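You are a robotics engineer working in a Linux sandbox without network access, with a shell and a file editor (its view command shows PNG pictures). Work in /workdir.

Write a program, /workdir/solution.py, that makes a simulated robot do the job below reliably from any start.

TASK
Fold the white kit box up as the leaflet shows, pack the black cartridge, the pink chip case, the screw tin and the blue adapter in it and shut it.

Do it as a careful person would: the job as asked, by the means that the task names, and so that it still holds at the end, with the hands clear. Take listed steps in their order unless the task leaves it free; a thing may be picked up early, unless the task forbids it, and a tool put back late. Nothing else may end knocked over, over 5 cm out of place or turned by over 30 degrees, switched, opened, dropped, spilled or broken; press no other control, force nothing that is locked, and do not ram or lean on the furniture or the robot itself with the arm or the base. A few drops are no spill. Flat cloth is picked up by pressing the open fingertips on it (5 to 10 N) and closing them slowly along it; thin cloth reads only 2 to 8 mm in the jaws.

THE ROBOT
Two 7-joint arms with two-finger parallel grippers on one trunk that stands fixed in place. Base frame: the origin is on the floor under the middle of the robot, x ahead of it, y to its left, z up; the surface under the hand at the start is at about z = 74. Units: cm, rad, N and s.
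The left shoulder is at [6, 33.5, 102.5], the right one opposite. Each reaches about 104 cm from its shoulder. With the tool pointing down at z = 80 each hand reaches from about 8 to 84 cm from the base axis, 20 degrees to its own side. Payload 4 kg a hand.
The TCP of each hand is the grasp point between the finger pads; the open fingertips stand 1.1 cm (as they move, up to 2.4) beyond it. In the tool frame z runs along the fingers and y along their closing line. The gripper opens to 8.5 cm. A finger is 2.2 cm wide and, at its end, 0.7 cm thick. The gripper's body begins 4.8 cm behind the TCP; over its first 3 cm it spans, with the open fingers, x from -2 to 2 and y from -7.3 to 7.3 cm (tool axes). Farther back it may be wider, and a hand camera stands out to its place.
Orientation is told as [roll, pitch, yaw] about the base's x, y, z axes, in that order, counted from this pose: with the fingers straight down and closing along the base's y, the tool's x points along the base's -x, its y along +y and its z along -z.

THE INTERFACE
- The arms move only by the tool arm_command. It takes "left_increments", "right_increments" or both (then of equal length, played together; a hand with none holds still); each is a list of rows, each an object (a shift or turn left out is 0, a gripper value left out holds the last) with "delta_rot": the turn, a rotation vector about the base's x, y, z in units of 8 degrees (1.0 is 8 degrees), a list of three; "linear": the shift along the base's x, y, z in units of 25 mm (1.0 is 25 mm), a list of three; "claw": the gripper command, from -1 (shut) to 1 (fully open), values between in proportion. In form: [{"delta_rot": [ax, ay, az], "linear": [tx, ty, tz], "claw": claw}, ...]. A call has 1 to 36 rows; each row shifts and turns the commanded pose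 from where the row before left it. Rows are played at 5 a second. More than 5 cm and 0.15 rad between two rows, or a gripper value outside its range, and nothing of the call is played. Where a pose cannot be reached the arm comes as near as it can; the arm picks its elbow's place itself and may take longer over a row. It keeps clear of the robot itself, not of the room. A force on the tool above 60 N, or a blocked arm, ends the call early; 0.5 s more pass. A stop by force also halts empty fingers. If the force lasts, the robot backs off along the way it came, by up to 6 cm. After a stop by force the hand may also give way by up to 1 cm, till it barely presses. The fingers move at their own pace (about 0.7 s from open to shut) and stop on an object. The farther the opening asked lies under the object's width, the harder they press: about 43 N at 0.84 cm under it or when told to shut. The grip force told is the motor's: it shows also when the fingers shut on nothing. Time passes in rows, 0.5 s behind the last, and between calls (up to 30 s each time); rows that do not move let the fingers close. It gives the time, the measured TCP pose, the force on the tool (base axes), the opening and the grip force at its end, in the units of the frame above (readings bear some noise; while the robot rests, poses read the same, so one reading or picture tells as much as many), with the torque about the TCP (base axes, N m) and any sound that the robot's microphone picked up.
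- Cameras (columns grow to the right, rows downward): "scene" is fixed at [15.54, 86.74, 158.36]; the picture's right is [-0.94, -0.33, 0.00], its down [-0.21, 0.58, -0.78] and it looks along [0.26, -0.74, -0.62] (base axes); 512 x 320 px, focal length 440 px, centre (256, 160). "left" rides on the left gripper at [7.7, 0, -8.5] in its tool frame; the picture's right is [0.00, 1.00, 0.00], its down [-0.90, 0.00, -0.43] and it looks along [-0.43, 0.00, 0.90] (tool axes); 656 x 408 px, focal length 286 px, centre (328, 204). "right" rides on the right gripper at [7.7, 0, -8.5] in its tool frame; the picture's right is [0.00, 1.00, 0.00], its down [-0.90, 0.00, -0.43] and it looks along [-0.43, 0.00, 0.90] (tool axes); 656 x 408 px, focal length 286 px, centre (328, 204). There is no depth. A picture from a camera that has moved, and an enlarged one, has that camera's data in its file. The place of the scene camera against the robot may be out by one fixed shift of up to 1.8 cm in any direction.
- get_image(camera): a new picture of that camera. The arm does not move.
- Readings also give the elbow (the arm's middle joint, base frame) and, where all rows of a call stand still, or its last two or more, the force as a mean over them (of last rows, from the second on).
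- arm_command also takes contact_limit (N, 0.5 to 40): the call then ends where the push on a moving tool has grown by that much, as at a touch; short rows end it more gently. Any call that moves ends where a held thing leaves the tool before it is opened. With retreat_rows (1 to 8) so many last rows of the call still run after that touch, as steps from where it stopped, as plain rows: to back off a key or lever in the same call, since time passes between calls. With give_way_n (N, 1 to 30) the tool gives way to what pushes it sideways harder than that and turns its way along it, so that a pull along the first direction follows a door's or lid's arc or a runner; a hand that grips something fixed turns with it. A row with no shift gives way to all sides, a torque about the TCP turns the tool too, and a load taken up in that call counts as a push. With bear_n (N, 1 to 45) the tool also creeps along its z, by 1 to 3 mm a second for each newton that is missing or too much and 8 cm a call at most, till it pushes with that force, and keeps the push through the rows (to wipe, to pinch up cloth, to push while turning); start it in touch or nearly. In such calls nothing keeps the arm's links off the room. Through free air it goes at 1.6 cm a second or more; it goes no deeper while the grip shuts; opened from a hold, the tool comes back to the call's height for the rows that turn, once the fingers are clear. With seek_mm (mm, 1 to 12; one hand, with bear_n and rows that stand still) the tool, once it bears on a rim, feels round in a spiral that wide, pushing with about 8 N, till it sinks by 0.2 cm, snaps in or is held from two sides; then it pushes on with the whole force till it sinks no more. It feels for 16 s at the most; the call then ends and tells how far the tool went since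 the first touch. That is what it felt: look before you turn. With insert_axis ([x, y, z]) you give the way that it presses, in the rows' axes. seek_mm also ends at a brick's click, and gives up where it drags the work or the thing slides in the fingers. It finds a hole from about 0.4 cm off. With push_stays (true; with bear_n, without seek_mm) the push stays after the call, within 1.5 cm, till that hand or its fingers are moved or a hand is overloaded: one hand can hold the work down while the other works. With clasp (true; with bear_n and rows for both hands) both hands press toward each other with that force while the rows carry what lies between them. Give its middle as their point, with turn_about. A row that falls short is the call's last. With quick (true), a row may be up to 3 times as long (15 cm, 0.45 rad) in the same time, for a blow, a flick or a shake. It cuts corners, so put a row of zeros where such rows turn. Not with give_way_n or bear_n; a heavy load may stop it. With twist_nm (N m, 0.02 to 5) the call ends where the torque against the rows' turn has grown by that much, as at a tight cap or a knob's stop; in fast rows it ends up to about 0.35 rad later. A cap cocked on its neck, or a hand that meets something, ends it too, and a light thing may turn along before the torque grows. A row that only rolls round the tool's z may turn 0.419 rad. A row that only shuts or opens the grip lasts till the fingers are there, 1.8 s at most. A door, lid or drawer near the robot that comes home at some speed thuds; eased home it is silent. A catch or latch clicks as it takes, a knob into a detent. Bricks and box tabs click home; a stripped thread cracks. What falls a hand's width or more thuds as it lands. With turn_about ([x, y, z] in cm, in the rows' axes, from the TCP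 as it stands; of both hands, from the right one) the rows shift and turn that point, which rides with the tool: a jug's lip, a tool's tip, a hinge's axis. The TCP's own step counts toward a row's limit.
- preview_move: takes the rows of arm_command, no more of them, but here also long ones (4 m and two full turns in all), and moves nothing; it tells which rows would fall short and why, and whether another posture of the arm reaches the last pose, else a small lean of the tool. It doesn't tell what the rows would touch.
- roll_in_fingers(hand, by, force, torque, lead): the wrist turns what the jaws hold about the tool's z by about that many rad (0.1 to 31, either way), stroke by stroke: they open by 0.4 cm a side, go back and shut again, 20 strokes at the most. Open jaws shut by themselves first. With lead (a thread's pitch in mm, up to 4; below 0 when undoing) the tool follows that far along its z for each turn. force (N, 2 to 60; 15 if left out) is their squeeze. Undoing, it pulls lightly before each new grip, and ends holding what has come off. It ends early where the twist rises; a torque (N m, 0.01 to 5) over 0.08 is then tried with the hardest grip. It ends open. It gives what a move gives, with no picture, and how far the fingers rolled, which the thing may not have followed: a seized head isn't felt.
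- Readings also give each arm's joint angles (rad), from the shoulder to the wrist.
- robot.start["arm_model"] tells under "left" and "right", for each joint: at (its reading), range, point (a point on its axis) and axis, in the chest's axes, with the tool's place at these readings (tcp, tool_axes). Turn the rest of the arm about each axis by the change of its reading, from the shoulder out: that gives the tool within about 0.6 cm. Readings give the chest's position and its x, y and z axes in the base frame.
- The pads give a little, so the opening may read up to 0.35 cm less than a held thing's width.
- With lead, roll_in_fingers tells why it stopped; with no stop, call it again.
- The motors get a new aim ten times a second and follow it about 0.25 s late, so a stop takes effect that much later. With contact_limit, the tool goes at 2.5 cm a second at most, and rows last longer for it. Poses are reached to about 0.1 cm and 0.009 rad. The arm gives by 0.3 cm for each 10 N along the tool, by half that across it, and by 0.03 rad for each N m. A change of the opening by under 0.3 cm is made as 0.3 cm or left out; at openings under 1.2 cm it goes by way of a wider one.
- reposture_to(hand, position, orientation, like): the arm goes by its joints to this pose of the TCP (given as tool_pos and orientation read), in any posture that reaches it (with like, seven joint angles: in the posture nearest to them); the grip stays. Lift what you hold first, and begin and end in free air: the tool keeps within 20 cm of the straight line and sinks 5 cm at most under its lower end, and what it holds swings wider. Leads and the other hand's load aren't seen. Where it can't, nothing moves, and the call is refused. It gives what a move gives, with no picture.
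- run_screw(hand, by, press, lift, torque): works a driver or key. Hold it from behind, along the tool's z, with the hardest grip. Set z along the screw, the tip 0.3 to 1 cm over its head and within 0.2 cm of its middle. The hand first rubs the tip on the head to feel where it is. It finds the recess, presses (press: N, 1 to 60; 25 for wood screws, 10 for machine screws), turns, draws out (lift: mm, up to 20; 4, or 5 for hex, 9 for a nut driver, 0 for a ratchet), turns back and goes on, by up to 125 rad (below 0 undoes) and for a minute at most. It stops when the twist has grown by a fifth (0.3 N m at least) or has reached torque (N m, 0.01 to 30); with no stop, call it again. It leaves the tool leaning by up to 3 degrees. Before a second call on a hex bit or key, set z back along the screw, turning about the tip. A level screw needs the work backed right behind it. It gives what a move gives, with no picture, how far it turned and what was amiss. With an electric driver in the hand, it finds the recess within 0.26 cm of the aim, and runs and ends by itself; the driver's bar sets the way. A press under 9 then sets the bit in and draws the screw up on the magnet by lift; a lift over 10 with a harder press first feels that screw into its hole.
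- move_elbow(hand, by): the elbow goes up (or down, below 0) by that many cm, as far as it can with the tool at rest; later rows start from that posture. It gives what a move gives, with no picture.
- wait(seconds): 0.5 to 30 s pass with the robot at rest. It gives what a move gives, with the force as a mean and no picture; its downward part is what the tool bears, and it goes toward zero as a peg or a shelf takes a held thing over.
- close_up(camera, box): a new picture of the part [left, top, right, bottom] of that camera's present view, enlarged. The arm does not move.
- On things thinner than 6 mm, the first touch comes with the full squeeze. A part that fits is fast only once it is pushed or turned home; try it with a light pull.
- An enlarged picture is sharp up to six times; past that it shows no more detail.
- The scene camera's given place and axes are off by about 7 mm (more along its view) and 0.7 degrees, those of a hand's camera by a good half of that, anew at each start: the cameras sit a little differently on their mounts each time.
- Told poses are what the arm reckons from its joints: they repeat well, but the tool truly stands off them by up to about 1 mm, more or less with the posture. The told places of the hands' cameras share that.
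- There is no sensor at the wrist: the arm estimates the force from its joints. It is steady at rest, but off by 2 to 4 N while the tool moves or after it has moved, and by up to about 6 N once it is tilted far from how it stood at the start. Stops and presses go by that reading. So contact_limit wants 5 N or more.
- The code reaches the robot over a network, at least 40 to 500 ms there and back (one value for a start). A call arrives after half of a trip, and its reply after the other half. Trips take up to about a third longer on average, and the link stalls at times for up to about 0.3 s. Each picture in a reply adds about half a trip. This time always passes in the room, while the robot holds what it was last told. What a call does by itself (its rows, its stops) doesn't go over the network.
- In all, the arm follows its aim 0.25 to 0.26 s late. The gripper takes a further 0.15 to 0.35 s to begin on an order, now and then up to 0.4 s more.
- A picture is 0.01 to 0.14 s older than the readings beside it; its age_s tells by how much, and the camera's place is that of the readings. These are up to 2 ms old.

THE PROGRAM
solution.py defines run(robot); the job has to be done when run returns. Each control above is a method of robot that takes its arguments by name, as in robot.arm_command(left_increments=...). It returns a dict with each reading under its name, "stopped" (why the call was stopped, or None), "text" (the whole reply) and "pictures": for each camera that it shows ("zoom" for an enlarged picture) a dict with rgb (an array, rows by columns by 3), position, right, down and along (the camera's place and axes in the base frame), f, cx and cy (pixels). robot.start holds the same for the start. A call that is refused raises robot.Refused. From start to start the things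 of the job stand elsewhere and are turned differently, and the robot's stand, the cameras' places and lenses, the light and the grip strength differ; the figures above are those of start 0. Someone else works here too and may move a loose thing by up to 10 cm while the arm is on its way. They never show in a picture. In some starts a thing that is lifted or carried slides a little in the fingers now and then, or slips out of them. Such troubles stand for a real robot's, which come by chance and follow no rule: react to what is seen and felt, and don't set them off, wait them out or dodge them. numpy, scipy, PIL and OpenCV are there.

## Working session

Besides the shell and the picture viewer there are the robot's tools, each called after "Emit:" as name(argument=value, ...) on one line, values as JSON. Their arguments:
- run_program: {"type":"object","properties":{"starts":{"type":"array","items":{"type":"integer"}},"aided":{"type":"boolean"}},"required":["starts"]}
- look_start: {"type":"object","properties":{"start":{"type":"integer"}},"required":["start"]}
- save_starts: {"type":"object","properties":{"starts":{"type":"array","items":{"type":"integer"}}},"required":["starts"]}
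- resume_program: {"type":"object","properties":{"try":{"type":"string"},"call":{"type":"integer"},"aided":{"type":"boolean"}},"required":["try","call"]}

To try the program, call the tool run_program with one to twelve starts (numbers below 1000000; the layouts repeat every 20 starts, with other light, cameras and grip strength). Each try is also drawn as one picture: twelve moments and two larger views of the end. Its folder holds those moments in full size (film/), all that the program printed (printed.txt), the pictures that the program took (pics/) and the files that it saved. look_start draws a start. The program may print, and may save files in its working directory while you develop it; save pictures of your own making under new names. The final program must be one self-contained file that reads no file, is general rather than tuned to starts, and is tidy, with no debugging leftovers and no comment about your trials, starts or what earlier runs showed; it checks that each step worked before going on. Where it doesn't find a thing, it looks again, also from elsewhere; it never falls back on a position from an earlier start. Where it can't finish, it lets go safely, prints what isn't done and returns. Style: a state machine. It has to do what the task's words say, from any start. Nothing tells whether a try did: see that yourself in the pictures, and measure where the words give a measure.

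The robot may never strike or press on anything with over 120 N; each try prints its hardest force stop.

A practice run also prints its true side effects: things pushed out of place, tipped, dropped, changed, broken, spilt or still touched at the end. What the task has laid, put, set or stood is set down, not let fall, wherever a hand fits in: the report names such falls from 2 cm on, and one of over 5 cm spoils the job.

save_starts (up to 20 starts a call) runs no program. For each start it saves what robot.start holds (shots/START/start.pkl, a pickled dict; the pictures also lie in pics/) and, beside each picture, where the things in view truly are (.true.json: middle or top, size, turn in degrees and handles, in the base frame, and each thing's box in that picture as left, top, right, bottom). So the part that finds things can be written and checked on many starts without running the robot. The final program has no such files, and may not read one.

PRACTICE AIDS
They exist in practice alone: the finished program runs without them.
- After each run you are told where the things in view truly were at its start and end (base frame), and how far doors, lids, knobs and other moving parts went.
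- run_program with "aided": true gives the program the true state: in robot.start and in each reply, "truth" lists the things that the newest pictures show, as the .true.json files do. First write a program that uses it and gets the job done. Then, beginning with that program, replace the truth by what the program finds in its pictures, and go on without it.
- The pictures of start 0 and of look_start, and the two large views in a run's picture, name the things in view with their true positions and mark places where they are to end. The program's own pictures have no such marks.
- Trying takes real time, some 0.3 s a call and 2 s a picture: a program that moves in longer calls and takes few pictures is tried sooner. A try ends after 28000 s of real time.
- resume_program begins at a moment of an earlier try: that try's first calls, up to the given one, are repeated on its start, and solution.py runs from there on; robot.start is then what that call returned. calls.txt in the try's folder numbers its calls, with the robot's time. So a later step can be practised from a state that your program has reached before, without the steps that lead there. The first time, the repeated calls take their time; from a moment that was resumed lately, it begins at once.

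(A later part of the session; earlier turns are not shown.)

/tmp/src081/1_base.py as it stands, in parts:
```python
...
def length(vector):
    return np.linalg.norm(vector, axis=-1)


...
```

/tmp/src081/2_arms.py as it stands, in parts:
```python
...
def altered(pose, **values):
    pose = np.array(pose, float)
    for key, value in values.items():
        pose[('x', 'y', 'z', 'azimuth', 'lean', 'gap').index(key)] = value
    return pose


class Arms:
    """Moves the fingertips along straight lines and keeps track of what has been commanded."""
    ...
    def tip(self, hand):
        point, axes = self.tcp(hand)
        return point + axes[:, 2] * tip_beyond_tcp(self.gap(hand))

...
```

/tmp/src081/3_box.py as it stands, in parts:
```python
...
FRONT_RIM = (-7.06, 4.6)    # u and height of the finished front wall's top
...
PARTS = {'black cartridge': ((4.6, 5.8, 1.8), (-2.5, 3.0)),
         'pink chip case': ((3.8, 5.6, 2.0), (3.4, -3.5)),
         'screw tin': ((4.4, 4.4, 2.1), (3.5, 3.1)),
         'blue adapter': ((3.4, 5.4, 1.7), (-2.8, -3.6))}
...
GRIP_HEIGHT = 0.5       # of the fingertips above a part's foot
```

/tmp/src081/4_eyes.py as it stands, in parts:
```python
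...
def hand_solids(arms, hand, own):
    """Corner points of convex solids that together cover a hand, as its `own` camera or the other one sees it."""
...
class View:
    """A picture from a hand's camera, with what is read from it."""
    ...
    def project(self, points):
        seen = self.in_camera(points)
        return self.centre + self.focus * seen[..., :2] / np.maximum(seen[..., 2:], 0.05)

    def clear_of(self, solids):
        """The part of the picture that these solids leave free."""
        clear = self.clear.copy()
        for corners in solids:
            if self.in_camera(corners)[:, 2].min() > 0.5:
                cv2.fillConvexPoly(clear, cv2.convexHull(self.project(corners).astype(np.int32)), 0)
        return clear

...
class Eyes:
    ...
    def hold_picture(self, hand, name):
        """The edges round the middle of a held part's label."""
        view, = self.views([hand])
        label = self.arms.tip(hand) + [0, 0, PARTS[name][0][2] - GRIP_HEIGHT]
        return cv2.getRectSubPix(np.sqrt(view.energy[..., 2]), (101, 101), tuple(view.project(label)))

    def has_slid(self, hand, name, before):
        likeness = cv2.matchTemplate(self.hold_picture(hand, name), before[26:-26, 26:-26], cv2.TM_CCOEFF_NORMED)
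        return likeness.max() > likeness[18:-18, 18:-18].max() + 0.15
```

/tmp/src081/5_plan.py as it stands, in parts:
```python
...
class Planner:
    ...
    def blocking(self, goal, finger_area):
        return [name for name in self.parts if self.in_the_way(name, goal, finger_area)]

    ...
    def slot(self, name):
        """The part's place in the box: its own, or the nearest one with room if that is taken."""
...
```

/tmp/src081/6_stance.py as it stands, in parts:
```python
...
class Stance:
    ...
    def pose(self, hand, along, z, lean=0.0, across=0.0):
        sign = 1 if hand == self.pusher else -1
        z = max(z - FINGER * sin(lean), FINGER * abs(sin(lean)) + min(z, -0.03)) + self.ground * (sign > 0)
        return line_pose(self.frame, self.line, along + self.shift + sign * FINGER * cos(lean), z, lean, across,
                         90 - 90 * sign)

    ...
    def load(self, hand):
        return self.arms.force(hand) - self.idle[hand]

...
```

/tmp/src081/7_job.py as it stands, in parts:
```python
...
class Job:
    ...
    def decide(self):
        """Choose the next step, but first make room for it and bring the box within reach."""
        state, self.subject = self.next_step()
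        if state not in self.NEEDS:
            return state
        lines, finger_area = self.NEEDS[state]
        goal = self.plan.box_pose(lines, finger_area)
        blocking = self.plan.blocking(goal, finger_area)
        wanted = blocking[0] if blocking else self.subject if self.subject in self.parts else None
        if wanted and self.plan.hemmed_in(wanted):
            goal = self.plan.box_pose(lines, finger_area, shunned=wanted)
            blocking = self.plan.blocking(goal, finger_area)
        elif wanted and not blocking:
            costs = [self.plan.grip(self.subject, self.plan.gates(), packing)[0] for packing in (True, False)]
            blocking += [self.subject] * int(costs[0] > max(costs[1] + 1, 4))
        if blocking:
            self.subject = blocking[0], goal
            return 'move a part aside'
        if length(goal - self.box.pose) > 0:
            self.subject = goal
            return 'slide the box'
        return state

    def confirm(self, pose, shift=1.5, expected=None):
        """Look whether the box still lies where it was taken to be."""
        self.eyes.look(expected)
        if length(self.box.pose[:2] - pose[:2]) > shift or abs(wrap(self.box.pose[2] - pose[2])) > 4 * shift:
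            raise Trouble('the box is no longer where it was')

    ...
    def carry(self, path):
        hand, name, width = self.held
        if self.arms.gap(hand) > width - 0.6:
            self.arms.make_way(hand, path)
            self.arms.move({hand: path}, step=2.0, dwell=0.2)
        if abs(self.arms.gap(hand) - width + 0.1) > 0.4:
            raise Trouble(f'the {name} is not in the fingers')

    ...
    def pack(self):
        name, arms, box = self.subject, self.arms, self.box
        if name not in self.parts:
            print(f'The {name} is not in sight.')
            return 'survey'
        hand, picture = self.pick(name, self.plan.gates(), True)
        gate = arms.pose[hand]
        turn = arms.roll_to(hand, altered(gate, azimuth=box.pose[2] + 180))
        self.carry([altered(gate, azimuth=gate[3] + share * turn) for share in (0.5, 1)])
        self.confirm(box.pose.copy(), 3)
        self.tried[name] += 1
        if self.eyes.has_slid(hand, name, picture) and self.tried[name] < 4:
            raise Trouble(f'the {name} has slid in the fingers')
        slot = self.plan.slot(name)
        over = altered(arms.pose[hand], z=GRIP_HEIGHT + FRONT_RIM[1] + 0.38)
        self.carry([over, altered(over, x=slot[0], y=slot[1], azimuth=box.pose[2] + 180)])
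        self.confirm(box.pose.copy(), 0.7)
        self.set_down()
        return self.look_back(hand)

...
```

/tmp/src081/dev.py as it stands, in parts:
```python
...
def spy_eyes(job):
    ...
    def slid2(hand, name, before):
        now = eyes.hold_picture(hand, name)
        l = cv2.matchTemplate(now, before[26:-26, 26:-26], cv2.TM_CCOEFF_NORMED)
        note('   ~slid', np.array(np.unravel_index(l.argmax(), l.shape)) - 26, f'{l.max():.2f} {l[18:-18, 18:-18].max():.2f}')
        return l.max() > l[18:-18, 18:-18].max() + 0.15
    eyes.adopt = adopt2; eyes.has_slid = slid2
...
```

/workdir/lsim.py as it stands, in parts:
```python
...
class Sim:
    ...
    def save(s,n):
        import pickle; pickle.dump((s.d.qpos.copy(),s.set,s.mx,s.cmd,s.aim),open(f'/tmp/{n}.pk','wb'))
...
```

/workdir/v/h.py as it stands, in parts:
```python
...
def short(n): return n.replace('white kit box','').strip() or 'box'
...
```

View /workdir/runs/081_start77/film.png

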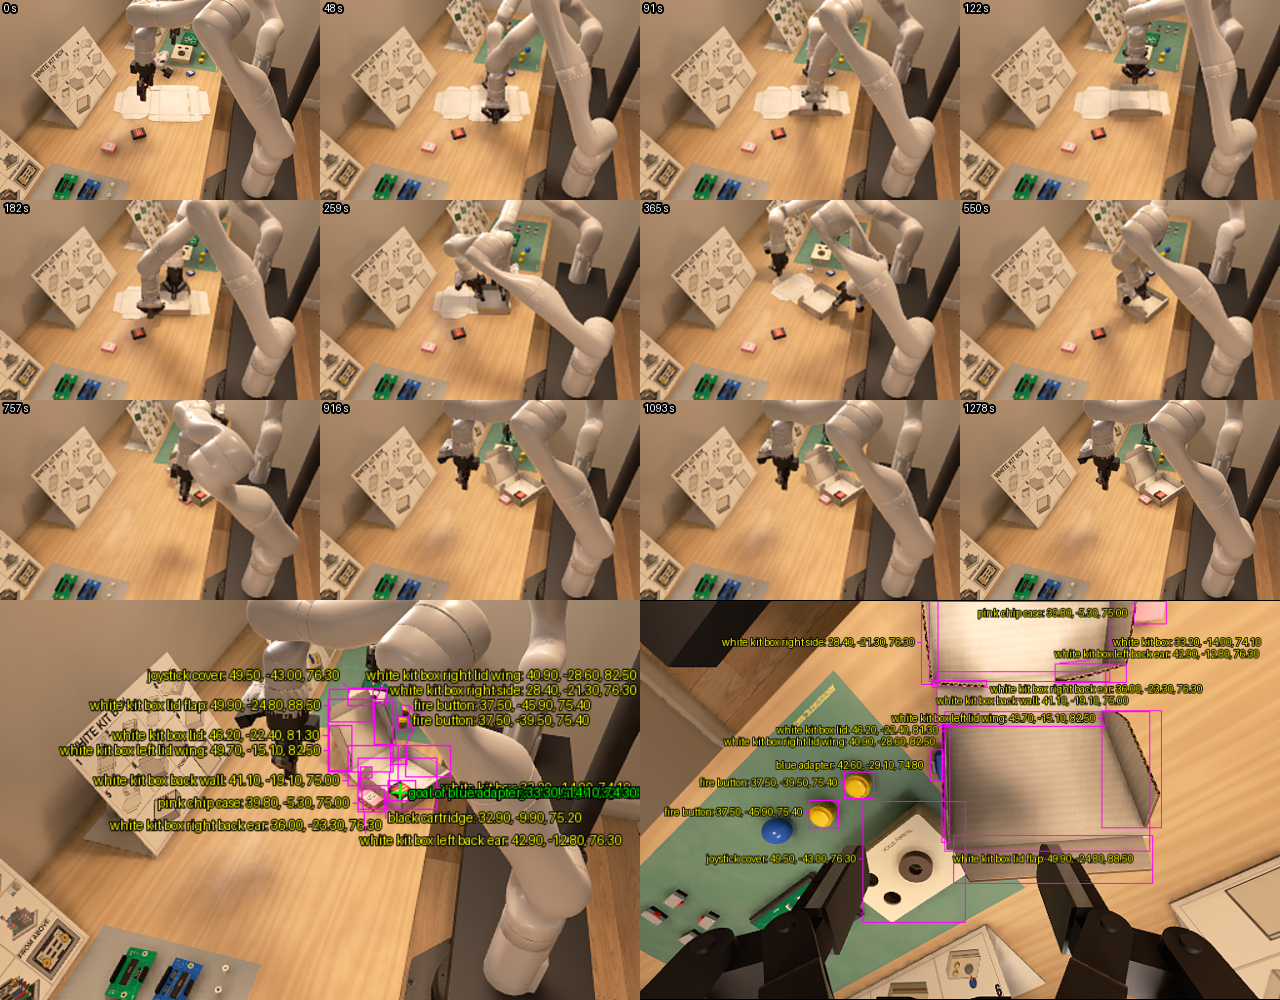

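```bash
cd /workdir; sed -n 160,170p runs/081_start77/log.txt | cut -c1-330; sed -n 226,292p runs/081_start77/log.txt | cut -c1-210
```

```text
#180 R[9.1 -0.3 3.07|1 2 0]  B=81 box(41.2 -2.9 0.2 y-27)   ! ['stopped in row 3 (left hand): the force on the tool passed its limit at 60 N (the readings are from after the stop); the commanded pose is now the measured one']
!!  a move was stopped (stopped in row 3 (left hand): the force on the tool passed its limit at 60 N (the readings are from after the stop); the commanded pose is now the measured one)
== survey None #180 t=404
#181 L[-7.4 -0.1 24.89|1 1 0|j7 96] R[8.9 -0.1 24.06|0 0 1|j7 -50]  br=86 B=47 box(39.1 -1.6 0.1 y-27)
#182 L[-20.8 28.5 24.11|3 2 2|j7 124] R[8.6 -28.1 24.03|-0 2 1|j7 175]  SR=89
#185 L[2.3 36.0 24.11|0 1 1|j7 143] R[27.9 -13.5 24.14|1 2 -1|j7 161] 
#188 L[-11.0 35.8 24.10|1 -0 2|j7 -96] R[20.5 -24.4 24.13|1 2 -0|j7 -81] 
#189 L[-11.0 35.8 24.09|1 -0 2|j7 -96] R[20.5 -24.4 24.12|1 2 -0|j7 -81] 
#192 L[-2.9 37.7 24.12|1 0 1|j7 -19] R[26.7 -18.9 24.04|0 1 0|j7 0] 
   ~survey #194 20.7s q0.90 box(39.1 -1.7 -27.3) bl=85/89 B=48/47 L=42/43 sight bl,pi,sc,bl,
== fold a wing left #194 t=433
#254 L[0.1 0.7 12.02|-1 3 1|j7 -98] 
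#255 L[0.3 0.7 22.00|1 2 1|w8.51 0N|j7 -120] R[10.3 -11.2 22.01|-0 -1 0|w8.51 0N|j7 27] 
   ~look #257 2.1s q0.76 box(39.2 -1.6 -26.9) wr=93/93 sight sc,bl,
== pack a part black cartridge #257 t=604
#258 L[3.9 27.3 22.01|1 1 1|w6.8 0N|j7 98] R[18.0 -26.7 22.05|1 0 1|w8.51 0N|j7 56] 
#259 L[3.9 27.3 6.99|2 0 0|w6.8 0N] 
   ~look #261 0.5s q0.76 box(39.2 -1.6 -26.9) sight bl,pi,sc,bl,
#262 L[3.8 27.2 2.68|0 0 1|w6.8 0N] 
   ~look #264 0.4s q0.76 box(39.2 -1.6 -26.9) sight bl,sc,bl,
#265 L[3.7 27.2 0.49|1 -0 0|w6.8 0N] 
#266 L[3.7 27.2 0.67|0 1 2|w4.6 32N] 
#268 L[-2.5 14.5 1.70|1 3 2|w4.6 32N]  black(43.7 12.5 1.9 y-146)
#269 L[-2.5 14.5 1.65|2 1 -1|w4.6 32N]  black(43.7 12.4 1.9 y153)
   ~look #271 0.4s q0.76 box(39.2 -1.7 -26.8) sight sc,bl,
   ~slid [ 2 -1] 0.97 0.97
#273 L[-2.5 3.0 5.59|3 1 -1|w4.6 32N]  black(38.5 2.1 5.8 y153)
   ~look #275 0.4s q0.85 box(39.3 -1.7 -26.8) sight sc,bl,
#276 L[-2.5 3.0 0.96|1 1 3|w4.6 32N]  black(38.4 2.1 1.2 y153)   ! ["stopped in row 11 (left hand): the force on the tool changed by as much as was asked; the commanded pose now lies on the row's line, as far a
#277 L[-2.5 3.0 0.79|1 0 2|w5.4 0N] 
#278 L[-2.5 3.0 3.48|1 2 1|w5.4 0N] 
#279 L[-2.5 3.0 22.00|-0 2 -1|w5.4 0N|j7 122] 
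   ~look #281 0.6s q0.85 box(39.2 -1.6 -26.6) black(38.3 2.2 153) sight bl,sc,bl,
== pack a part pink chip case #281 t=647
#282 L[7.4 40.7 21.87|1 2 0|w5.87 0N|j7 -15] R[17.9 -26.8 22.06|1 -0 1|w8.51 0N|j7 56] 
#283 L[7.4 40.7 6.92|1 1 2|w5.87 0N] 
   ~look #285 0.4s q0.85 box(39.2 -1.6 -26.6) sight pi,sc,bl,
#286 L[7.6 40.7 2.58|2 0 0|w5.87 0N] 
   ~look #288 0.5s q0.85 box(39.2 -1.6 -26.6) sight pi,sc,bl,
#289 L[7.6 40.8 0.37|1 0 1|w5.87 0N] 
#290 L[7.6 40.8 0.57|1 0 2|w3.8 33N] 
#292 L[-2.6 14.5 1.54|-0 1 1|w3.8 33N]  pink(45.3 12.5 1.0 y0)
#293 L[-2.6 14.5 1.55|1 2 -0|w3.8 34N]  pink(41.8 13.3 1.0 y153 t1)
   ~look #295 0.4s q0.89 box(39.2 -1.7 -26.7) sight bl,sc,bl,
   ~slid [9 2] 0.41 0.39
#297 R[20.0 -30.9 22.05|-0 -1 0|w8.51 0N|j7 63] 
#298 L[3.4 -3.5 5.46|0 1 1|w3.8 33N]  B=46 L=42 box(35.5 -15.8 0.1 y-27) black(34.7 -11.7 1.2 y152) pink(39.0 -5.5 5.0 y153 t1) blue(41.6 -27.9 0.8 y55)
   ~look #300 0.3s q0.12 box(39.2 -1.7 -26.7) BAD blue 0.75 -2 BAD black 14.25 1 sight bl,sc,bl,
!!  the box is not seen where it should be
== survey pink chip case #300 t=687
#301 L[3.3 -3.5 4.42|0 2 3|w3.8 33N]  pink(39.0 -5.5 3.9 y153 t1)   ! ["stopped in row 5 (left hand): the force on the tool changed by as much as was asked; the commanded pose now lies on the row's line, as far
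#302 L[3.3 -3.4 4.26|1 1 1|w4.6 0N]  pink(39.7 -5.6 1.0 y149)
#303 L[3.3 -3.4 4.26|1 1 1|w4.6 0N] 
#304 L[3.3 -3.5 23.90|0 -1 1|w4.6 0N|j7 124] R[19.9 -30.9 24.05|1 0 0|w8.51 0N|j7 64] 
#305 L[-9.9 12.6 23.88|1 2 -0|j7 108] R[2.6 -12.4 24.08|-0 -1 -1|j7 133] 
#308 L[13.3 19.8 23.91|1 0 1|j7 134] R[22.2 1.9 24.03|1 -0 1|j7 144] 
#311 L[-2.8 25.2 23.92|2 1 1|j7 -111] R[17.0 -14.1 24.09|3 2 -1|j7 -100] 
#312 L[0.0 19.8 23.94|1 2 1|j7 -119] R[14.3 -8.7 24.08|0 -1 -0|j7 -107] 
#315 L[8.1 21.6 23.90|1 2 0|j7 -41] R[20.5 -3.3 24.10|-0 0 -2|j7 -26] 
   ~survey #317 21.8s q0.86 box(35.5 -15.9 -27.0) br=86/86 L=40/42 wr=91/93 black(34.7 -11.8 152) pink(39.7 -5.6 150) sight bl,pi,sc,
== move a part aside blue adapter #317 t=719
#318 L[0.3 36.1 23.93|2 1 1|j7 -36] R[10.3 -7.5 22.11|1 -1 1|w7.64 0N|j7 -45] 
#319 R[10.3 -7.4 15.05|0 0 1|w7.68 0N|j7 -44]  bl=80 br=82 B=26 L=59 box(33.5 -14.1 0.1 y-32) black(33.2 -10.0 1.2 y147) blue(42.6 -29.1 0.8 y60)   ! ["stopped in row 17 (right hand): the force on the tool chan
!!  a hand met something on its way down
== survey blue adapter #319 t=749
#320 R[10.2 -7.5 23.95|0 0 0|w7.64 0N|j7 -46]  L=41 box(33.1 -14.0 0.1 y-33)
#321 L[-15.7 32.3 23.94|1 0 1|j7 111] R[2.2 -3.6 23.91|1 -1 -1|j7 154] 
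#324 L[7.4 39.6 23.92|1 0 1|j7 135] R[21.7 10.9 24.06|-0 0 0|j7 156] 
#327 L[-5.8 39.5 23.92|2 1 -0|j7 -112] R[13.7 0.0 23.95|0 0 1|j7 -91] 
#328 L[-5.8 39.5 23.89|2 1 -0|j7 -112] R[13.8 0.0 23.94|0 0 1|j7 -91] 
#331 L[2.2 41.4 23.93|2 1 -0|j7 -35] R[20.1 5.5 23.89|-1 -1 0|j7 -10] 
   ~survey #333 17.7s q0.76 box(33.5 -14.3 -32.9) br=89/82 B=39/27 L=29/41 wr=98/93 black(32.9 -9.9 146) sight bl,pi,sc,
== move a part aside blue adapter #333 t=776
#334 L[-2.9 39.0 23.92|1 0 0|j7 -33] R[13.4 -6.8 21.94|0 -1 0|w7.68 0N|j7 131] 
#335 R[13.4 -6.9 6.97|1 1 1|w7.68 0N]  B=22 L=30
   ~look #337 0.4s q0.67 box(33.2 -14.3 -33.0) sight pi,
!!  the blue adapter is not in sight
== survey blue adapter #337 t=808
```

```bash
cd /workdir; grep -H '~slid' runs/0[5-8]*/log.txt | awk '{print $(NF), $(NF-1), $0}' | sort -n | head -30 | cut -c1-100; grep -H '~slid' runs/0[5-8]*/log.txt | wc -l; awk '/== roll/{f=1} /== survey/{if(f)exit} f' runs/081_start73/log.txt | tail -8 | cut -c1-170; awk '/== raise/{f=1;print;next} /^==/{f=0} f' runs/081_start7[1-4]/log.txt | cut -c1-130 | grep -A3 'B=3[0-9] L=[56]'
```

```text
0.27 0.88 runs/068_start66/log.txt:   ~slid [-14   0] 0.88 0.27
0.39 0.41 runs/081_start77/log.txt:   ~slid [9 2] 0.41 0.39
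0.48 0.48 runs/078_start67/log.txt:   ~slid [-4  0] 0.48 0.48
0.68 0.68 runs/078_start67/log.txt:   ~slid [-3  0] 0.68 0.68
0.80 0.80 runs/052_start22/log.txt:   ~slid [2 0] 0.80 0.80
0.82 0.82 runs/071_start75/log.txt:   ~slid [1 1] 0.82 0.82
0.84 0.84 runs/071_start77/log.txt:   ~slid [-2  1] 0.84 0.84
0.85 0.85 runs/078_start70/log.txt:   ~slid [-1  1] 0.85 0.85
0.85 0.85 runs/081_start64/log.txt:   ~slid [ 0 -2] 0.85 0.85
0.87 0.87 runs/068_start61/log.txt:   ~slid [ 1 -3] 0.87 0.87
0.87 0.87 runs/071_start76/log.txt:   ~slid [0 1] 0.87 0.87
0.87 0.87 runs/081_start71/log.txt:   ~slid [ 0 -3] 0.87 0.87
0.87 0.87 runs/081_start73/log.txt:   ~slid [ 3 -1] 0.87 0.87
0.87 0.87 runs/081_start78/log.txt:   ~slid [ 0 -7] 0.87 0.87
0.88 0.88 runs/078_start61/log.txt:   ~slid [ 1 -2] 0.88 0.88
0.89 0.89 runs/068_start69/log.txt:   ~slid [ 1 -3] 0.89 0.89
0.89 0.89 runs/071_start71/log.txt:   ~slid [ 0 -2] 0.89 0.89
0.89 0.89 runs/079_start60/log.txt:   ~slid [-2 -7] 0.89 0.89
0.90 0.90 runs/071_start60/log.txt:   ~slid [-3 -2] 0.90 0.90
0.90 0.90 runs/078_start65/log.txt:   ~slid [ 3 -5] 0.90 0.90
0.90 0.90 runs/079_start65/log.txt:   ~slid [ 3 -6] 0.90 0.90
0.90 0.90 runs/081_start74/log.txt:   ~slid [ 1 -2] 0.90 0.90
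0.90 0.90 runs/081_start76/log.txt:   ~slid [ 3 -2] 0.90 0.90
0.91 0.91 runs/052_start20/log.txt:   ~slid [-1  2] 0.91 0.91
0.91 0.91 runs/053_start28/log.txt:   ~slid [-3  2] 0.91 0.91
0.91 0.91 runs/053_start36/log.txt:   ~slid [4 0] 0.91 0.91
0.91 0.91 runs/071_start62/log.txt:   ~slid [ 0 -1] 0.91 0.91
0.91 0.91 runs/071_start64/log.txt:   ~slid [ 1 -1] 0.91 0.91
0.91 0.91 runs/078_start62/log.txt:   ~slid [ 0 -2] 0.91 0.91
0.91 0.91 runs/079_start61/log.txt:   ~slid [-3 -3] 0.91 0.91
223
#114 L[-3.0 0.0 2.21|3 -1 5] R[5.0 0.2 0.57|-1 -3 26]  SL=91 SR=91 fl=93 fr=93 F=91 T=98 I=36
#115 L[-3.7 0.0 1.08|7 -0 4] R[5.0 0.2 0.57|-10 -6 36]  fl=90 fr=90 I=57
#116 L[-3.9 0.0 1.07|16 -3 1] R[5.0 0.2 0.59|-14 -8 38]  F=88 T=97 I=61
#117 L[-4.0 0.2 1.20|23 -3 0] R[5.1 0.3 0.57|-17 -7 38]  I=63
#118 L[-4.5 0.2 1.40|25 0 7] R[5.4 0.4 0.60|-17 -6 37]  T=82 I=84
#119 L[-4.8 0.2 1.40|29 1 11] R[5.6 0.5 0.61|-17 -6 38]  T=75 I=95
#120 L[-5.5 0.3 1.14|-0 0 0] R[5.8 0.5 0.68|0 -3 1]  T=79 I=100 box(49.1 -5.9 0.1 y-9)   ! ['stopped in row 5 (right hand): the force on the tool passed its limit at 60 N
!!  a move was stopped (stopped in row 5 (right hand): the force on the tool passed its limit at 60 N (the readings are from after the stop); the commanded pose is now th
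#191 R[12.4 -0.0 2.29|17 0 7]  bl=83 B=33 L=56
#192 R[8.7 0.1 4.24|8 -0 10]  bl=90 br=90 B=91 L=46
#193 R[18.0 -0.1 11.74|1 1 -1|j7 -51]  L=43
#194 L[-12.6 -0.1 7.83|-0 -1 1]  B=45
--
#180 R[12.3 0.1 2.31|15 1 1]  bl=83 br=83 B=33 L=57
#181 R[8.6 0.2 4.22|7 -2 6]  bl=90 br=90 B=91 L=47
#182 R[18.0 0.2 11.76|2 -1 -2|j7 -47]  SL=89 SR=89 L=43
#183 L[-12.4 -0.1 8.05|-0 1 -1]  B=46
```

```bash
cd /workdir; grep -B5 -A4 '~slid \[-[34]  0\] 0.[46]8' runs/078_start67/log.txt | cut -c1-150; cat > /tmp/hp.py <<'E'
import sys,glob,re,numpy as np
from PIL import Image
out=[]
for run,pat in (('078_start67',r'0\.48 0\.48'),('078_start67',r'0\.68 0\.68'),('081_start77',r'0\.41 0\.39')):
    L=open(f'/workdir/runs/{run}/log.txt').read().split('\n')
    i=[k for k,l in enumerate(L) if re.search(pat,l)][0]
    n=int(re.search(r'#(\d+)',L[i-1]).group(1))
    print(run,n,sorted(p.split('/')[-1] for p in glob.glob(f'/workdir/runs/{run}/pics/*.png') if n-6<=int(p.split('/')[-1][:3])<=n+2))
E
python3 /tmp/hp.py
```

```text
#357 R[30.8 -17.3 0.53|-1 1 -0|w6.65 0N] 
#358 R[30.8 -17.2 0.59|-1 1 0|w4.37 32N] 
#360 R[-2.1 -14.8 1.57|-0 0 0|w4.32 37N]  screw(38.3 -1.0 1.7 y62)
#361 R[-2.1 -14.8 1.59|-1 1 -0|w4.32 38N]  screw(38.4 -0.9 1.8 y74)
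   ~look #363 0.3s q0.78 box(50.6 7.2 -47.5) sight 
   ~slid [-4  0] 0.48 0.48
#365 R[3.4 3.1 5.55|-0 1 -0|w4.32 38N]  screw(55.5 6.5 5.7 y75)
   ~look #367 0.6s q0.72 box(50.6 7.2 -47.9) sight bl,pi,
#368 R[3.4 3.1 1.14|0 -0 1|w4.32 38N]  screw(55.5 6.5 1.3 y75)   ! ["stopped in row 11 (right hand): the force on the tool changed by as much as was a
#369 R[3.4 3.1 0.97|-0 0 1|w5.2 0N] 
--
#381 R[19.7 -26.4 0.44|0 1 -0|w5.47 0N] 
#382 R[19.7 -26.4 0.56|0 2 1|w3.4 35N] 
#384 R[-2.4 -14.7 1.51|-1 0 0|w3.4 34N]  blue(38.3 -1.0 1.5 y-46 t4)
#385 R[-2.4 -14.7 1.50|-1 0 -0|w3.4 34N]  blue(38.3 -1.0 1.5 y-48 t4)
   ~look #387 0.4s q0.68 box(50.5 7.4 -47.8) sight 
   ~slid [-3  0] 0.68 0.68
#389 R[-2.8 -3.6 5.48|-0 1 1|w3.4 34N]  blue(46.2 6.7 5.5 y-48 t4)
   ~look #391 0.8s q0.80 box(50.6 7.1 -48.0) sight bl,
#392 R[-3.0 -3.5 1.28|-1 -0 0|w3.4 34N]  blue(46.3 6.6 1.3 y-48 t4)   ! ["stopped in row 11 (right hand): the force on the tool changed by as much as 
#393 R[-3.0 -3.5 1.16|-1 0 -0|w4.21 0N]  blue(46.3 6.7 1.1 y-48)
078_start67 363 ['357_right.png', '360_left.png']
078_start67 387 ['381_left.png', '382_right.png', '383_left.png', '386_left.png', '387_right.png']
081_start77 295 ['297_left.png']
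```

```bash
cd /workdir; ls runs/078_start67/pics | grep png | tail -50 | tr '\n' ' '; ls runs/081_start77/pics | grep png | tr '\n' ' ' | cut -c1-1500; cat v/h.py | head -40
```

```text
357_right.png 360_left.png 366_left.png 367_right.png 371_left.png 372_right.png 374_left.png 375_right.png 378_left.png 381_left.png 382_right.png 383_left.png 386_left.png 387_right.png 392_left.png 393_right.png 397_left.png 398_right.png 400_left.png 401_right.png 404_right.png 407_left.png 408_right.png 409_right.png 411_left.png 412_right.png 417_left.png 418_right.png 421_left.png 422_right.png 425_left.png 426_right.png 429_right.png 432_left.png 433_right.png 434_right.png 436_left.png 437_right.png 442_left.png 443_right.png 446_left.png 447_right.png 452_left.png 453_right.png 460_left.png 461_right.png 465_left.png 466_right.png 472_left.png 473_right.png 000_left.png 000_right.png 000_scene.png 003_left.png 004_right.png 007_left.png 008_right.png 012_left.png 013_right.png 016_left.png 017_right.png 020_left.png 021_right.png 026_left.png 027_right.png 042_left.png 043_right.png 046_left.png 047_right.png 052_left.png 053_right.png 068_left.png 069_right.png 072_left.png 073_right.png 078_left.png 079_right.png 090_left.png 091_right.png 094_left.png 095_right.png 099_left.png 100_right.png 112_left.png 113_right.png 118_left.png 119_right.png 124_left.png 125_right.png 159_left.png 160_right.png 163_left.png 164_right.png 172_left.png 173_right.png 176_left.png 177_right.png 182_left.png 183_right.png 195_left.png 196_right.png 198_left.png 199_right.png 219_left.png 220_right.png 222_left.png 223_right.png 226_left.png 227_right.png 229_left.png 230_right.png 234_left.png 235_right.png 239_left.png 240_right.png 264_left.png 265_right.png 267_left.png 268_right.png 273_left.png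 274_right.png 297_left.png 298_right.png 302_left.png 303_right.png 305_left.png 306_right.png 309_left.png 312_left.png 313_right.png 314_left.png 316_left.png 317_right.png 323_left.png 324_right.png 327_left.png 328_right.png 330_left.png 331_right.png 334_left.png 337_left.png 339_right.png 340_left.png 343_left.png 344_right.png 350_left.png 351_right.png 353_left.png 354_right.png 357_left.png 358_right.png 361_left.png 362_right.png 368_left.png 369_right.png 371_left.png 372_right.png 375_left.png 376_right.png 378_left.png 379_right.png 383
"""harness: replay logged looks/surveys with the current src"""
import sys,glob,pickle,time,numpy as np
from PIL import Image
exec(''.join(open(f).read() for f in sorted(glob.glob('/workdir/src/[1-7]_*.py'))))
AB = {'left side':'SL','right side':'SR','left front ear':'fl','right front ear':'fr','left back ear':'bl','right back ear':'br','front wall':'F','wall top':'T','inner wall':'I','back wall':'B','lid':'L','left lid wing':'wl','right lid wing':'wr','lid flap':'fp'}
def short(n): return n.replace('white kit box','').strip() or 'box'
def entries(run):
    """each look/survey: entry, list of (hand, picture, reading, file), truth"""
    d=f'/workdir/runs/{run}'; L=pickle.load(open(d+'/log.pkl','rb')); fs=sorted(glob.glob(d+'/pics/*.png'))
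    n=sum(len(e.get('pictures',{})) for e in L if e['what']!='start'); fs=fs[len(fs)-n:]
    T={}; out=[]; k=0; reading=None; cur=None; state=None
    for e in L:
        T.update({short(t['name']):t for t in e.get('truth') or []})
        if e['what'].startswith('eyes.'):
            cur=dict(e,shots=[],want=2 if e['what']=='eyes.look' else 8,state=state); out.append(cur); continue
        if 'left_tool_pos' in e: reading=e
        state=e['state']
        if e['what']=='start': continue
        for c in sorted(e['pictures']):
            assert fs[k].endswith(c+'.png'),(fs[k],c)
            if cur and len(cur['shots'])<cur['want']:
                cur['shots'].append((c,e['pictures'][c],reading,fs[k])); cur['truth']=dict(T); cur['state']=state
            k+=1
    return [e for e in out if len(e['shots'])==e['want']]
def eyes_of(e):
    arms=Arms.__new__(Arms); box=Box(None if e['pose'] is None else e['pose'].copy(),e['angle']); eyes=Eyes(None,arms,box)
    eyes.parts.update({n:p.copy() for n,p in e['parts'].items()}); eyes.wood.update(e['wood'])
    for h in HANDS: eyes.mounts[h][:]=e['mounts'][h]
    V=[]
    for c,p,r,f in e['shots']:
        arms.reading=r; v=View(c,dict(p,rgb=np.array(Image.open(f).convert('RGB'))),eyes.mounts[c],eyes.wood[c]); v.file=f
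        v.clear=v.clear_of(hand_solids(arms,c,True)+hand_solids(arms,OTHER[c],False)); V.append(v)
    return eyes,V
def true_angles(e): return {k:e['truth'][k]['now'] for k in AB if k in e['truth']}
def true_pose(e): t=e['truth']['inside'] if 'inside' in e['truth'] else e['truth']['box']; return np.r_[t['centre'][:2],t['yaw']+90]
def diff(e,angle,lim=6):
    t=true_angles(e); return ' '.join(f'{AB[k]}{angle[k]:.0f}/{t[k]:.0f}' for k in t if abs(angle[k]-t[k])>lim)
def draw(ms,cols=2,scale=1):
    ims=[]
    for m in ms:
```

```bash
cd /workdir; cat > v/holds.py <<'E'
"""pairs of hold pictures of a run: list of (before view, now view, arms readings)"""
import sys; sys.path.insert(0,'/workdir/v')
from h import *
def holds(run):
    d=f'/workdir/runs/{run}'; L=pickle.load(open(d+'/log.pkl','rb')); fs=sorted(glob.glob(d+'/pics/*.png'))
    n=sum(len(e.get('pictures',{})) for e in L if e['what']!='start'); fs=fs[len(fs)-n:]
    k=0; want=0; out=[]; reading=None; T={}; cur=None; last=None
    for e in L:
        T.update({short(t['name']):t for t in e.get('truth') or []})
        if e['what'].startswith('eyes.'): want=2 if e['what']=='eyes.look' else 8; last=e; continue
        if 'left_tool_pos' in e: reading=e
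        if e['what']=='start': continue
        for c in sorted(e['pictures']):
            if want>0: want-=1
            elif e['state']=='pack a part':
                arms=Arms.__new__(Arms); arms.reading=reading
                name=min(PARTS,key=lambda p: length(np.array(T[p]['centre'][:2])-arms.tip(c)[:2]) if p in T else 99)
                out.append(dict(hand=c,pic=e['pictures'][c],file=fs[k],arms=arms,name=name,truth=T[name],eyes=last,call=e['call']))
            k+=1
    return out
def view_of(h):
    e=h['eyes']; c=h['hand']
    v=View(c,dict(h['pic'],rgb=np.array(Image.open(h['file']).convert('RGB'))),e['mounts'][c],e['wood'][c])
    v.clear=v.clear_of(hand_solids(h['arms'],c,True)); return v
if __name__=='__main__':
    rows=[]
    for run,lo,hi in (('078_start67',355,390),('081_start77',288,298),('068_start66',0,0)):
        for h in holds(run):
            if lo<=h['call']<=hi:
                v=view_of(h); p=v.project(h['arms'].tip(h['hand'])+[0,0,PARTS[h['name']][0][2]-GRIP_HEIGHT])
                im=np.array(Image.open(h['file']).convert('RGB')); rows.append(cv2.getRectSubPix(im,(200,200),tuple(p)))
                cv2.rectangle(rows[-1],(76,76),(124,124),(0,255,0),1)
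                print(run,h['call'],h['name'],np.round(np.array(h['truth']['centre'])-[0,0,74]-h['arms'].tip(h['hand']),1))
    Image.fromarray(np.concatenate(rows,1)).save('/tmp/holds.png')
E
python3 v/holds.py
```

```text
078_start67 359 screw tin [ 0.2 -0.3  0.5]
078_start67 364 screw tin [ 0.3 -0.3  0.2]
078_start67 383 blue adapter [ 0.3 -0.3  0.2]
078_start67 388 blue adapter [ 0.3 -0.3 -0. ]
081_start77 291 pink chip case [-0.  -0.   0.4]
081_start77 296 pink chip case [-1.7  0.8 -0.5]
```

View /tmp/holds.png

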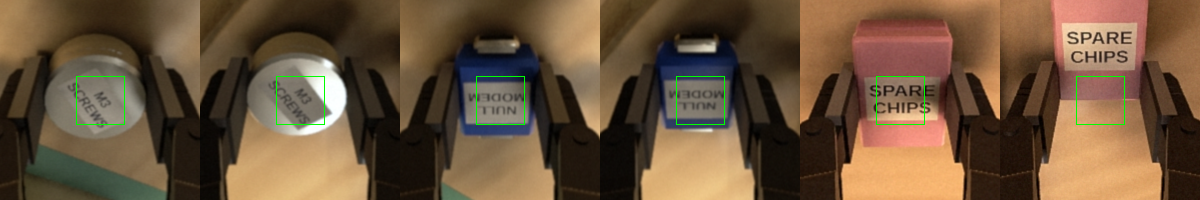

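```bash
cd /workdir; cat > /tmp/sub.py <<'E'
def sub(f,a,b):
    f='/workdir/src/'+f; s=open(f).read(); assert s.count(a)==1,(f,a,s.count(a)); open(f,'w').write(s.replace(a,b))
E
python3 - <<'E'
import sys; sys.path.insert(0,'/tmp')
from sub import sub
sub('4_eyes.py',"(101, 101), tuple(view.project(label)))","(101, 201), tuple(view.project(label)))")
sub('4_eyes.py',"""        likeness = cv2.matchTemplate(self.hold_picture(hand, name), before[26:-26, 26:-26], cv2.TM_CCOEFF_NORMED)
        return likeness.max() > likeness[18:-18, 18:-18].max() + 0.15
""",'''        """Whether the label is no longer where it was between the fingers."""
        likeness = cv2.matchTemplate(self.hold_picture(hand, name), before[76:-76, 26:-26], cv2.TM_CCOEFF_NORMED)
        return likeness[68:-68, 18:-18].max() < max(likeness.max() - 0.15, 0.55)
''')
sub('dev.py',"""before[26:-26, 26:-26], cv2""","""before[76:-76, 26:-26], cv2""")
sub('dev.py',"""l.shape)) - 26, f'{l.max():.2f} {l[18:-18, 18:-18].max():.2f}')
        return l.max() > l[18:-18, 18:-18].max() + 0.15""","""l.shape)) - [76, 26], f'{l.max():.2f} {l[68:-68, 18:-18].max():.2f}')
        return l[68:-68, 18:-18].max() < max(l.max() - 0.15, 0.55)""")
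sub('7_job.py',"""        self.carry([altered(gate, azimuth=gate[3] + share * turn) for share in (0.5, 1)])
        self.confirm(box.pose.copy(), 3)
""","""        turned = [altered(gate, azimuth=gate[3] + share * turn) for share in (0.5, 1)]
        self.carry(turned + [altered(turned[-1], z=GRIP_HEIGHT + FRONT_RIM[1] + 0.38)])
        self.confirm(box.pose.copy(), 3)
""")
sub('7_job.py',"""        over = altered(arms.pose[hand], z=GRIP_HEIGHT + FRONT_RIM[1] + 0.38)
        self.carry([over, altered(over, x=slot[0], y=slot[1], azimuth=box.pose[2] + 180)])
""","""        self.carry([altered(arms.pose[hand], x=slot[0], y=slot[1], azimuth=box.pose[2] + 180)])
""")
sub('7_job.py',"""            blocking = self.plan.blocking(goal, finger_area)
        elif wanted""","""            blocking = [name for name in self.plan.blocking(goal, finger_area) if name != wanted]
        elif wanted""")
E
cat > /tmp/t.py <<'E'
import sys; sys.path.insert(0,'/workdir/v')
from holds import *
R=[]
for run in sorted(glob.glob('/workdir/runs/07[89]_*')+glob.glob('/workdir/runs/081_*'))+['068_start66']:
    run=run.split('/')[-1]; H=holds(run)
    for a,b in zip(H,H[1:]):
        if a['name']==b['name'] and b['call']-a['call']<8:
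            P=[]
            for h in (a,b):
                v=view_of(h); P.append(cv2.getRectSubPix(np.sqrt(v.energy[...,2]),(101,201),tuple(v.project(h['arms'].tip(h['hand'])+[0,0,PARTS[h['name']][0][2]-GRIP_HEIGHT]))))
            l=cv2.matchTemplate(P[1],P[0][76:-76,26:-26],cv2.TM_CCOEFF_NORMED)
            R.append((round(float(l[68:-68,18:-18].max()),2),round(float(l.max()),2),run,a['name'],(np.array(np.unravel_index(l.argmax(),l.shape))-[76,26]).tolist()))
R.sort(); print(len(R)); [print(r) for r in R[:8]]
E
python3 /tmp/t.py; echo "FIRST='survey'" > /tmp/m0.py; python3 v/resm.py /tmp/m0.py x 081_start77:304 081_start77:281
```

```text
103
(0.27, 0.88, '068_start66', 'black cartridge', [-14, 0])
(0.39, 0.88, '081_start77', 'pink chip case', [-52, -3])
(0.48, 0.48, '078_start67', 'screw tin', [-4, 0])
(0.68, 0.68, '078_start67', 'blue adapter', [-3, 0])
(0.85, 0.85, '078_start70', 'screw tin', [-1, 1])
(0.85, 0.85, '081_start64', 'screw tin', [0, -2])
(0.87, 0.87, '081_start71', 'blue adapter', [0, -3])
(0.87, 0.87, '081_start73', 'blue adapter', [3, -1])
081_start77 304
081_start77 281
```

Emit:
resume_program(try="081_start77", call=304, aided=true)

```text
start 77: the program ran to its end; ended at 1160 s after 200 calls; force stops 1, the hardest at 60 N; side effects: none; picture: runs/082_start77/film.png
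truly, at the start (base frame, cm): white kit box middle [44.6, -3.1, 74.2], turned -75.0 degrees; black cartridge middle [54.9, 21.1, 74.9], turned 125.0 degrees; white kit box inside top [44.8, -3.0, 74.3], turned -75.0 degrees; pink chip case middle [64.3, 31.4, 75.0], turned -90.0 degrees; screw tin middle [52.9, -26.7, 75.0], turned -172.0 degrees; blue adapter middle [41.3, -27.3, 74.8], turned -38.0 degrees; white kit box right side middle [47.3, -13.5, 74.2], turned to -0.0 degrees (shut 90.0, open 0.0); white kit box left back ear middle [51.1, 9.8, 74.2], turned to 0.0 degrees (shut 90.0, open 0.0); white kit box left lid wing middle [60.5, 11.2, 74.1], turned to 0.0 degrees (shut 90.0, open 0.0); white kit box right front ear middle [37.9, -16.0, 74.2], turned to -0.0 degrees (shut 90.0, open 0.0); white kit box right back ear middle [56.5, -11.1, 74.2], turned to 0.0 degrees (shut 90.0, open 0.0); white kit box left side middle [41.9, 7.4, 74.2], turned to -0.0 degrees (shut 90.0, open 0.0); joystick cover middle [49.5, -43.0, 76.3], turned -88.0 degrees; fire button middle [37.5, -39.5, 75.4], turned -90.0 degrees; white kit box back wall middle [53.9, -0.7, 74.2], turned to -0.1 degrees (shut 90.0, open 0.0); white kit box lid middle [62.7, 1.6, 74.1], turned to 0.1 degrees (shut 90.0, open 0.0)
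truly, at the end (base frame, cm): white kit box inside top [38.0, -6.7, 74.3], turned -122.0 degrees; white kit box wall top middle [31.8, -2.8, 78.5], turned to 86.5 degrees (shut 90.0, open 0.0); white kit box inner wall middle [32.1, -3.0, 76.4], turned to 92.5 degrees (shut 90.0, open 0.0); white kit box front wall middle [31.5, -2.6, 76.3], turned to 89.3 degrees (shut 90.0, open 0.0); white kit box lid flap middle [32.4, -3.2, 76.4], turned to 88.5 degrees (shut 90.0, open 0.0); white kit box lid middle [38.2, -6.9, 78.3], turned to 91.6 degrees (shut 90.0, open 0.0); white kit box back wall middle [44.1, -10.6, 76.3], turned to 89.9 degrees (shut 90.0, open 0.0); white kit box right lid wing middle [33.7, -13.6, 76.6], turned to 91.8 degrees (shut 90.0, open 0.0); white kit box left lid wing middle [42.3, 0.1, 76.6], turned to 94.6 degrees (shut 90.0, open 0.0); white kit box right side middle [33.2, -14.0, 76.3], turned to 89.2 degrees (shut 90.0, open 0.0); white kit box left side middle [42.4, 0.7, 76.3], turned to 89.2 degrees (shut 90.0, open 0.0); joystick cover middle [49.5, -43.0, 76.3], turned -88.0 degrees; fire button middle [37.5, -39.5, 75.4], turned -90.0 degrees; fire button middle [37.5, -45.9, 75.4], turned -90.0 degrees; leaflet middle [90.6, 3.6, 87.3], turned -92.0 degrees
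truly, parts that move: white kit box right side turns from 90 (shut) to 0 (open) degrees: -0 at the start, -0 to 145.8 on the way, 89.2 at the end; white kit box left back ear turns from 90 (shut) to 0 (open) degrees: 0 at the start, -27.9 to 143.2 on the way, 89.5 at the end; white kit box left lid wing turns from 90 (shut) to 0 (open) degrees: 0 at the start, -0.9 to 164.7 on the way, 94.6 at the end; white kit box right front ear turns from 90 (shut) to 0 (open) degrees: -0 at the start, -26.9 to 146.4 on the way, 89.5 at the end; white kit box right back ear turns from 90 (shut) to 0 (open) degrees: 0 at the start, -26.8 to 147 on the way, 89.5 at the end; white kit box left side turns from 90 (shut) to 0 (open) degrees: -0 at the start, -0 to 146.6 on the way, 89.2 at the end; white kit box back wall turns from 90 (shut) to 0 (open) degrees: -0.1 at the start, -0.1 to 90.6 on the way, 89.9 at the end; white kit box lid turns from 90 (shut) to 0 (open) degrees: 0.1 at the start, -0 to 91.6 on the way, 91.6 at the end
move a part aside: a hand met something on its way down
move a part aside: the blue adapter is not in sight
The box is folded, packed and shut.
calls 200 clock 1159.0
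```

```bash
cd /workdir; grep -n '==\|!!' runs/082_start77/log.txt; sed -n 1,60p runs/082_start77/log.txt | cut -c1-200
```

```text
1:== survey None #0 t=694
8:== move a part aside blue adapter #13 t=718
11:!!  a hand met something on its way down
12:== survey blue adapter #15 t=746
20:== move a part aside blue adapter #29 t=770
28:!!  the blue adapter is not in sight
29:== survey blue adapter #36 t=802
38:== move a part aside pink chip case #51 t=833
52:== slide the box [ 37.8  -6.9 -32.1] #68 t=883
63:== raise the lid None #80 t=910
80:== pack a part pink chip case #98 t=958
100:== pack a part screw tin #123 t=1010
119:== pack a part blue adapter #147 t=1053
140:== shut the lid None #173 t=1102
163:== draw back None #200 t=1159
== survey None #0 t=694
#1 L[-15.9 32.2 24.00|1 3 0|j7 114] R[2.3 -3.5 24.06|1 0 -1|j7 147]  SL=89 SR=89 fl=90 fr=90 bl=85 br=86 T=87 I=92 B=46 L=42 wl=95 wr=93 fp=29 box(35.5 -15.8 0.1 y-27) black(34.7 -11.8 1.2 y152) pink(
#4 L[7.4 39.5 24.01|1 2 -0|j7 136] R[21.9 10.9 24.07|1 1 -0|j7 148] 
#7 L[-6.0 39.4 24.08|2 1 1|j7 -111] R[14.0 0.2 24.11|1 0 -1|j7 -100] 
#8 L[-6.0 39.4 24.08|2 1 2|j7 -111] R[14.0 0.2 24.10|1 0 -1|j7 -100] 
#11 L[2.0 41.2 24.06|1 1 0|j7 -33] R[20.2 5.6 24.07|1 0 -1|j7 -19] 
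   ~survey #13 17.0s q0.82 box(35.5 -15.9 -26.8) SL=90/89 SR=90/89 fl=90/90 fr=90/90 bl=86/85 br=86/86 F=89 T=88/87 I=91/92 B=47/46 L=40/42 wl=94/95 wr=105/93 fp=28/29 screw(52.9 -26.7 -0) black(34.6 
== move a part aside blue adapter #13 t=718
#14 L[-1.4 39.5 24.11|1 1 1|j7 -31] R[10.2 -7.7 22.06|1 -0 -1|w7.64 0N|j7 123] 
#15 R[10.3 -7.6 15.14|-0 1 4|w7.75 1N|j7 119]  bl=80 br=82 B=24 L=71 box(35.2 -15.8 0.1 y-31) black(34.8 -11.7 1.2 y148) blue(42.8 -29.1 0.8 y60)   ! ["stopped in row 17 (right hand): the force on the
!!  a hand met something on its way down
== survey blue adapter #15 t=746
#16 R[10.2 -7.8 23.94|0 -1 0|w7.64 0N|j7 124]  B=26 L=41 box(31.7 -12.9 0.1 y-37) black(31.7 -8.8 1.2 y142) pink(39.7 -5.4 1.0 y145)
#17 L[-21.1 43.1 24.16|2 2 0|j7 128] R[7.7 -14.2 23.89|-0 1 0|j7 175] 
#20 L[2.2 50.3 24.03|1 0 1|j7 145] R[27.3 0.2 23.91|-2 0 1|j7 161] 
#23 L[-11.2 50.3 24.16|1 1 0|j7 -94] R[19.3 -10.4 23.90|1 1 1|j7 -82] 
#24 L[-11.2 50.3 24.13|2 1 0|j7 -94] R[19.3 -10.5 23.87|0 1 1|j7 -82] 
#27 L[-3.1 52.0 24.13|2 1 -0|j7 -19] R[25.5 -5.0 23.95|0 -1 0|j7 1] 
   ~survey #29 14.5s q0.84 box(31.8 -13.0 -36.8) bl=79/80 br=82/82 B=26/26 wl=98/95 wr=91/93 blue(43.0 -29.2 60) black(31.7 -9.1 142) sight bl,sc,bl,
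== move a part aside blue adapter #29 t=770
#30 L[-10.6 48.3 24.10|1 1 1|j7 -18] R[18.6 -6.2 21.93|1 0 -0|w5.64 0N|j7 -120] 
#31 R[18.6 -6.2 6.99|2 0 3|w5.68 1N]  B=7 L=38 fp=33 box(30.2 -11.6 0.1 y-38) black(30.2 -7.5 1.2 y141)
   ~look #33 0.3s q0.67 box(30.5 -11.8 -39.2) sight bl,
#34 R[20.4 -5.6 2.53|-0 2 2|w4.77 4N]  B=-0 L=14 fp=64 box(26.4 -11.0 0.2 y-33) black(26.1 -6.9 1.2 y146)
#35 get_image  fp=43 box(26.0 -10.8 0.1 y-33) black(25.7 -6.6 1.2 y146)
#36 get_image  fp=50
   ~look #36 0.5s q0.40 box(29.1 -12.7 -33.2) sight 
!!  the blue adapter is not in sight
== survey blue adapter #36 t=802
#37 R[20.4 -6.2 23.94|-0 1 -1|w5.68 0N|j7 -121]  B=7 L=25 fp=31
#38 L[-12.4 33.9 24.13|0 1 0|j7 107] R[11.3 -4.1 23.91|-0 0 -0|j7 143] 
#39 L[-8.5 26.2 24.09|1 1 1|j7 106] R[6.4 2.7 23.83|-1 0 0|j7 143] 
#42 L[13.5 36.0 24.13|-1 1 1|j7 133] R[24.2 19.1 23.88|0 1 1|j7 155] 
#45 L[-3.0 39.5 24.08|1 2 0|j7 -112] R[20.8 2.7 23.92|0 1 0|j7 -83] 
#46 L[0.2 34.5 24.10|1 3 1|j7 -120] R[17.6 7.7 23.86|1 -0 0|j7 -90] 
#49 L[8.0 37.3 24.08|0 0 -0|j7 -42] R[23.2 13.7 23.89|-1 -1 -1|j7 -10] 
   ~survey #51 17.8s q0.86 box(26.0 -10.9 -32.1) B=6/8 L=28/26 wr=88/92 black(25.6 -6.9 147) sight bl,pi,sc,bl,
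== move a part aside pink chip case #51 t=833
#52 L[8.8 12.2 22.16|4 2 1|w7.85 0N|j7 45] R[39.0 -13.2 23.91|0 1 0|j7 27]  B=8
#53 L[8.8 12.2 7.16|2 -0 2|w7.85 0N] 
   ~look #55 0.5s q0.78 box(25.9 -10.9 -32.0) sight pi,sc,bl,
#56 L[8.9 12.2 2.87|1 -1 1|w7.85 0N] 
   ~look #58 0.6s q0.76 box(25.9 -10.9 -32.1) sight pi,sc,bl,
#59 L[8.9 12.1 0.69|1 0 2|w7.85 0N]  F=89
#60 L[8.9 12.1 0.82|1 1 3|w5.6 31N] 
#62 L[6.8 25.2 1.86|1 1 2|w5.6 31N]  pink(45.0 6.8 2.0 y144)
#63 L[6.9 25.2 0.83|0 3 6|w5.6 31N]  pink(45.1 6.8 1.0 y144)
#64 L[6.8 25.2 0.45|1 3 1|w6.48 0N] 
#65 L[6.8 25.2 3.57|3 1 1|w6.48 0N] 
#66 L[6.8 25.2 22.10|1 1 0|w6.48 0N|j7 57] 
   ~look #68 0.6s q0.79 box(25.8 -10.9 -32.1) pink(45.0 6.6 144) sight pi,sc,bl,
== slide the box [ 37.8  -6.9 -32.1] #68 t=883
#69 L[-2.8 40.6 22.05|2 2 0|w6.48 0N|j7 74] R[-7.2 0.1 21.90|1 1 2|w3.84 0N|j7 -4] 
   ~look #71 0.5s q0.82 box(25.8 -10.8 -32.2) sight bl,
#72 L[-5.1 43.9 22.09|1 0 2|w6.48 0N|j7 78] 
#73 R[-7.2 -0.1 3.85|1 -0 2|w3.84 0N] 
#74 R[-7.1 -0.0 2.38|2 0 2|w3.84 0N] 
#75 R[-7.2 -0.0 2.35|1 -0 1|w0.97 18N]  I=93
#76 R[0.9 9.8 2.42|0 1 1|w0.97 18N]  box(37.8 -6.7 0.2 y-32) black(37.5 -2.5 1.3 y147)
#77 R[-7.1 0.1 2.38|0 1 2|w3.76 0N] 
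```

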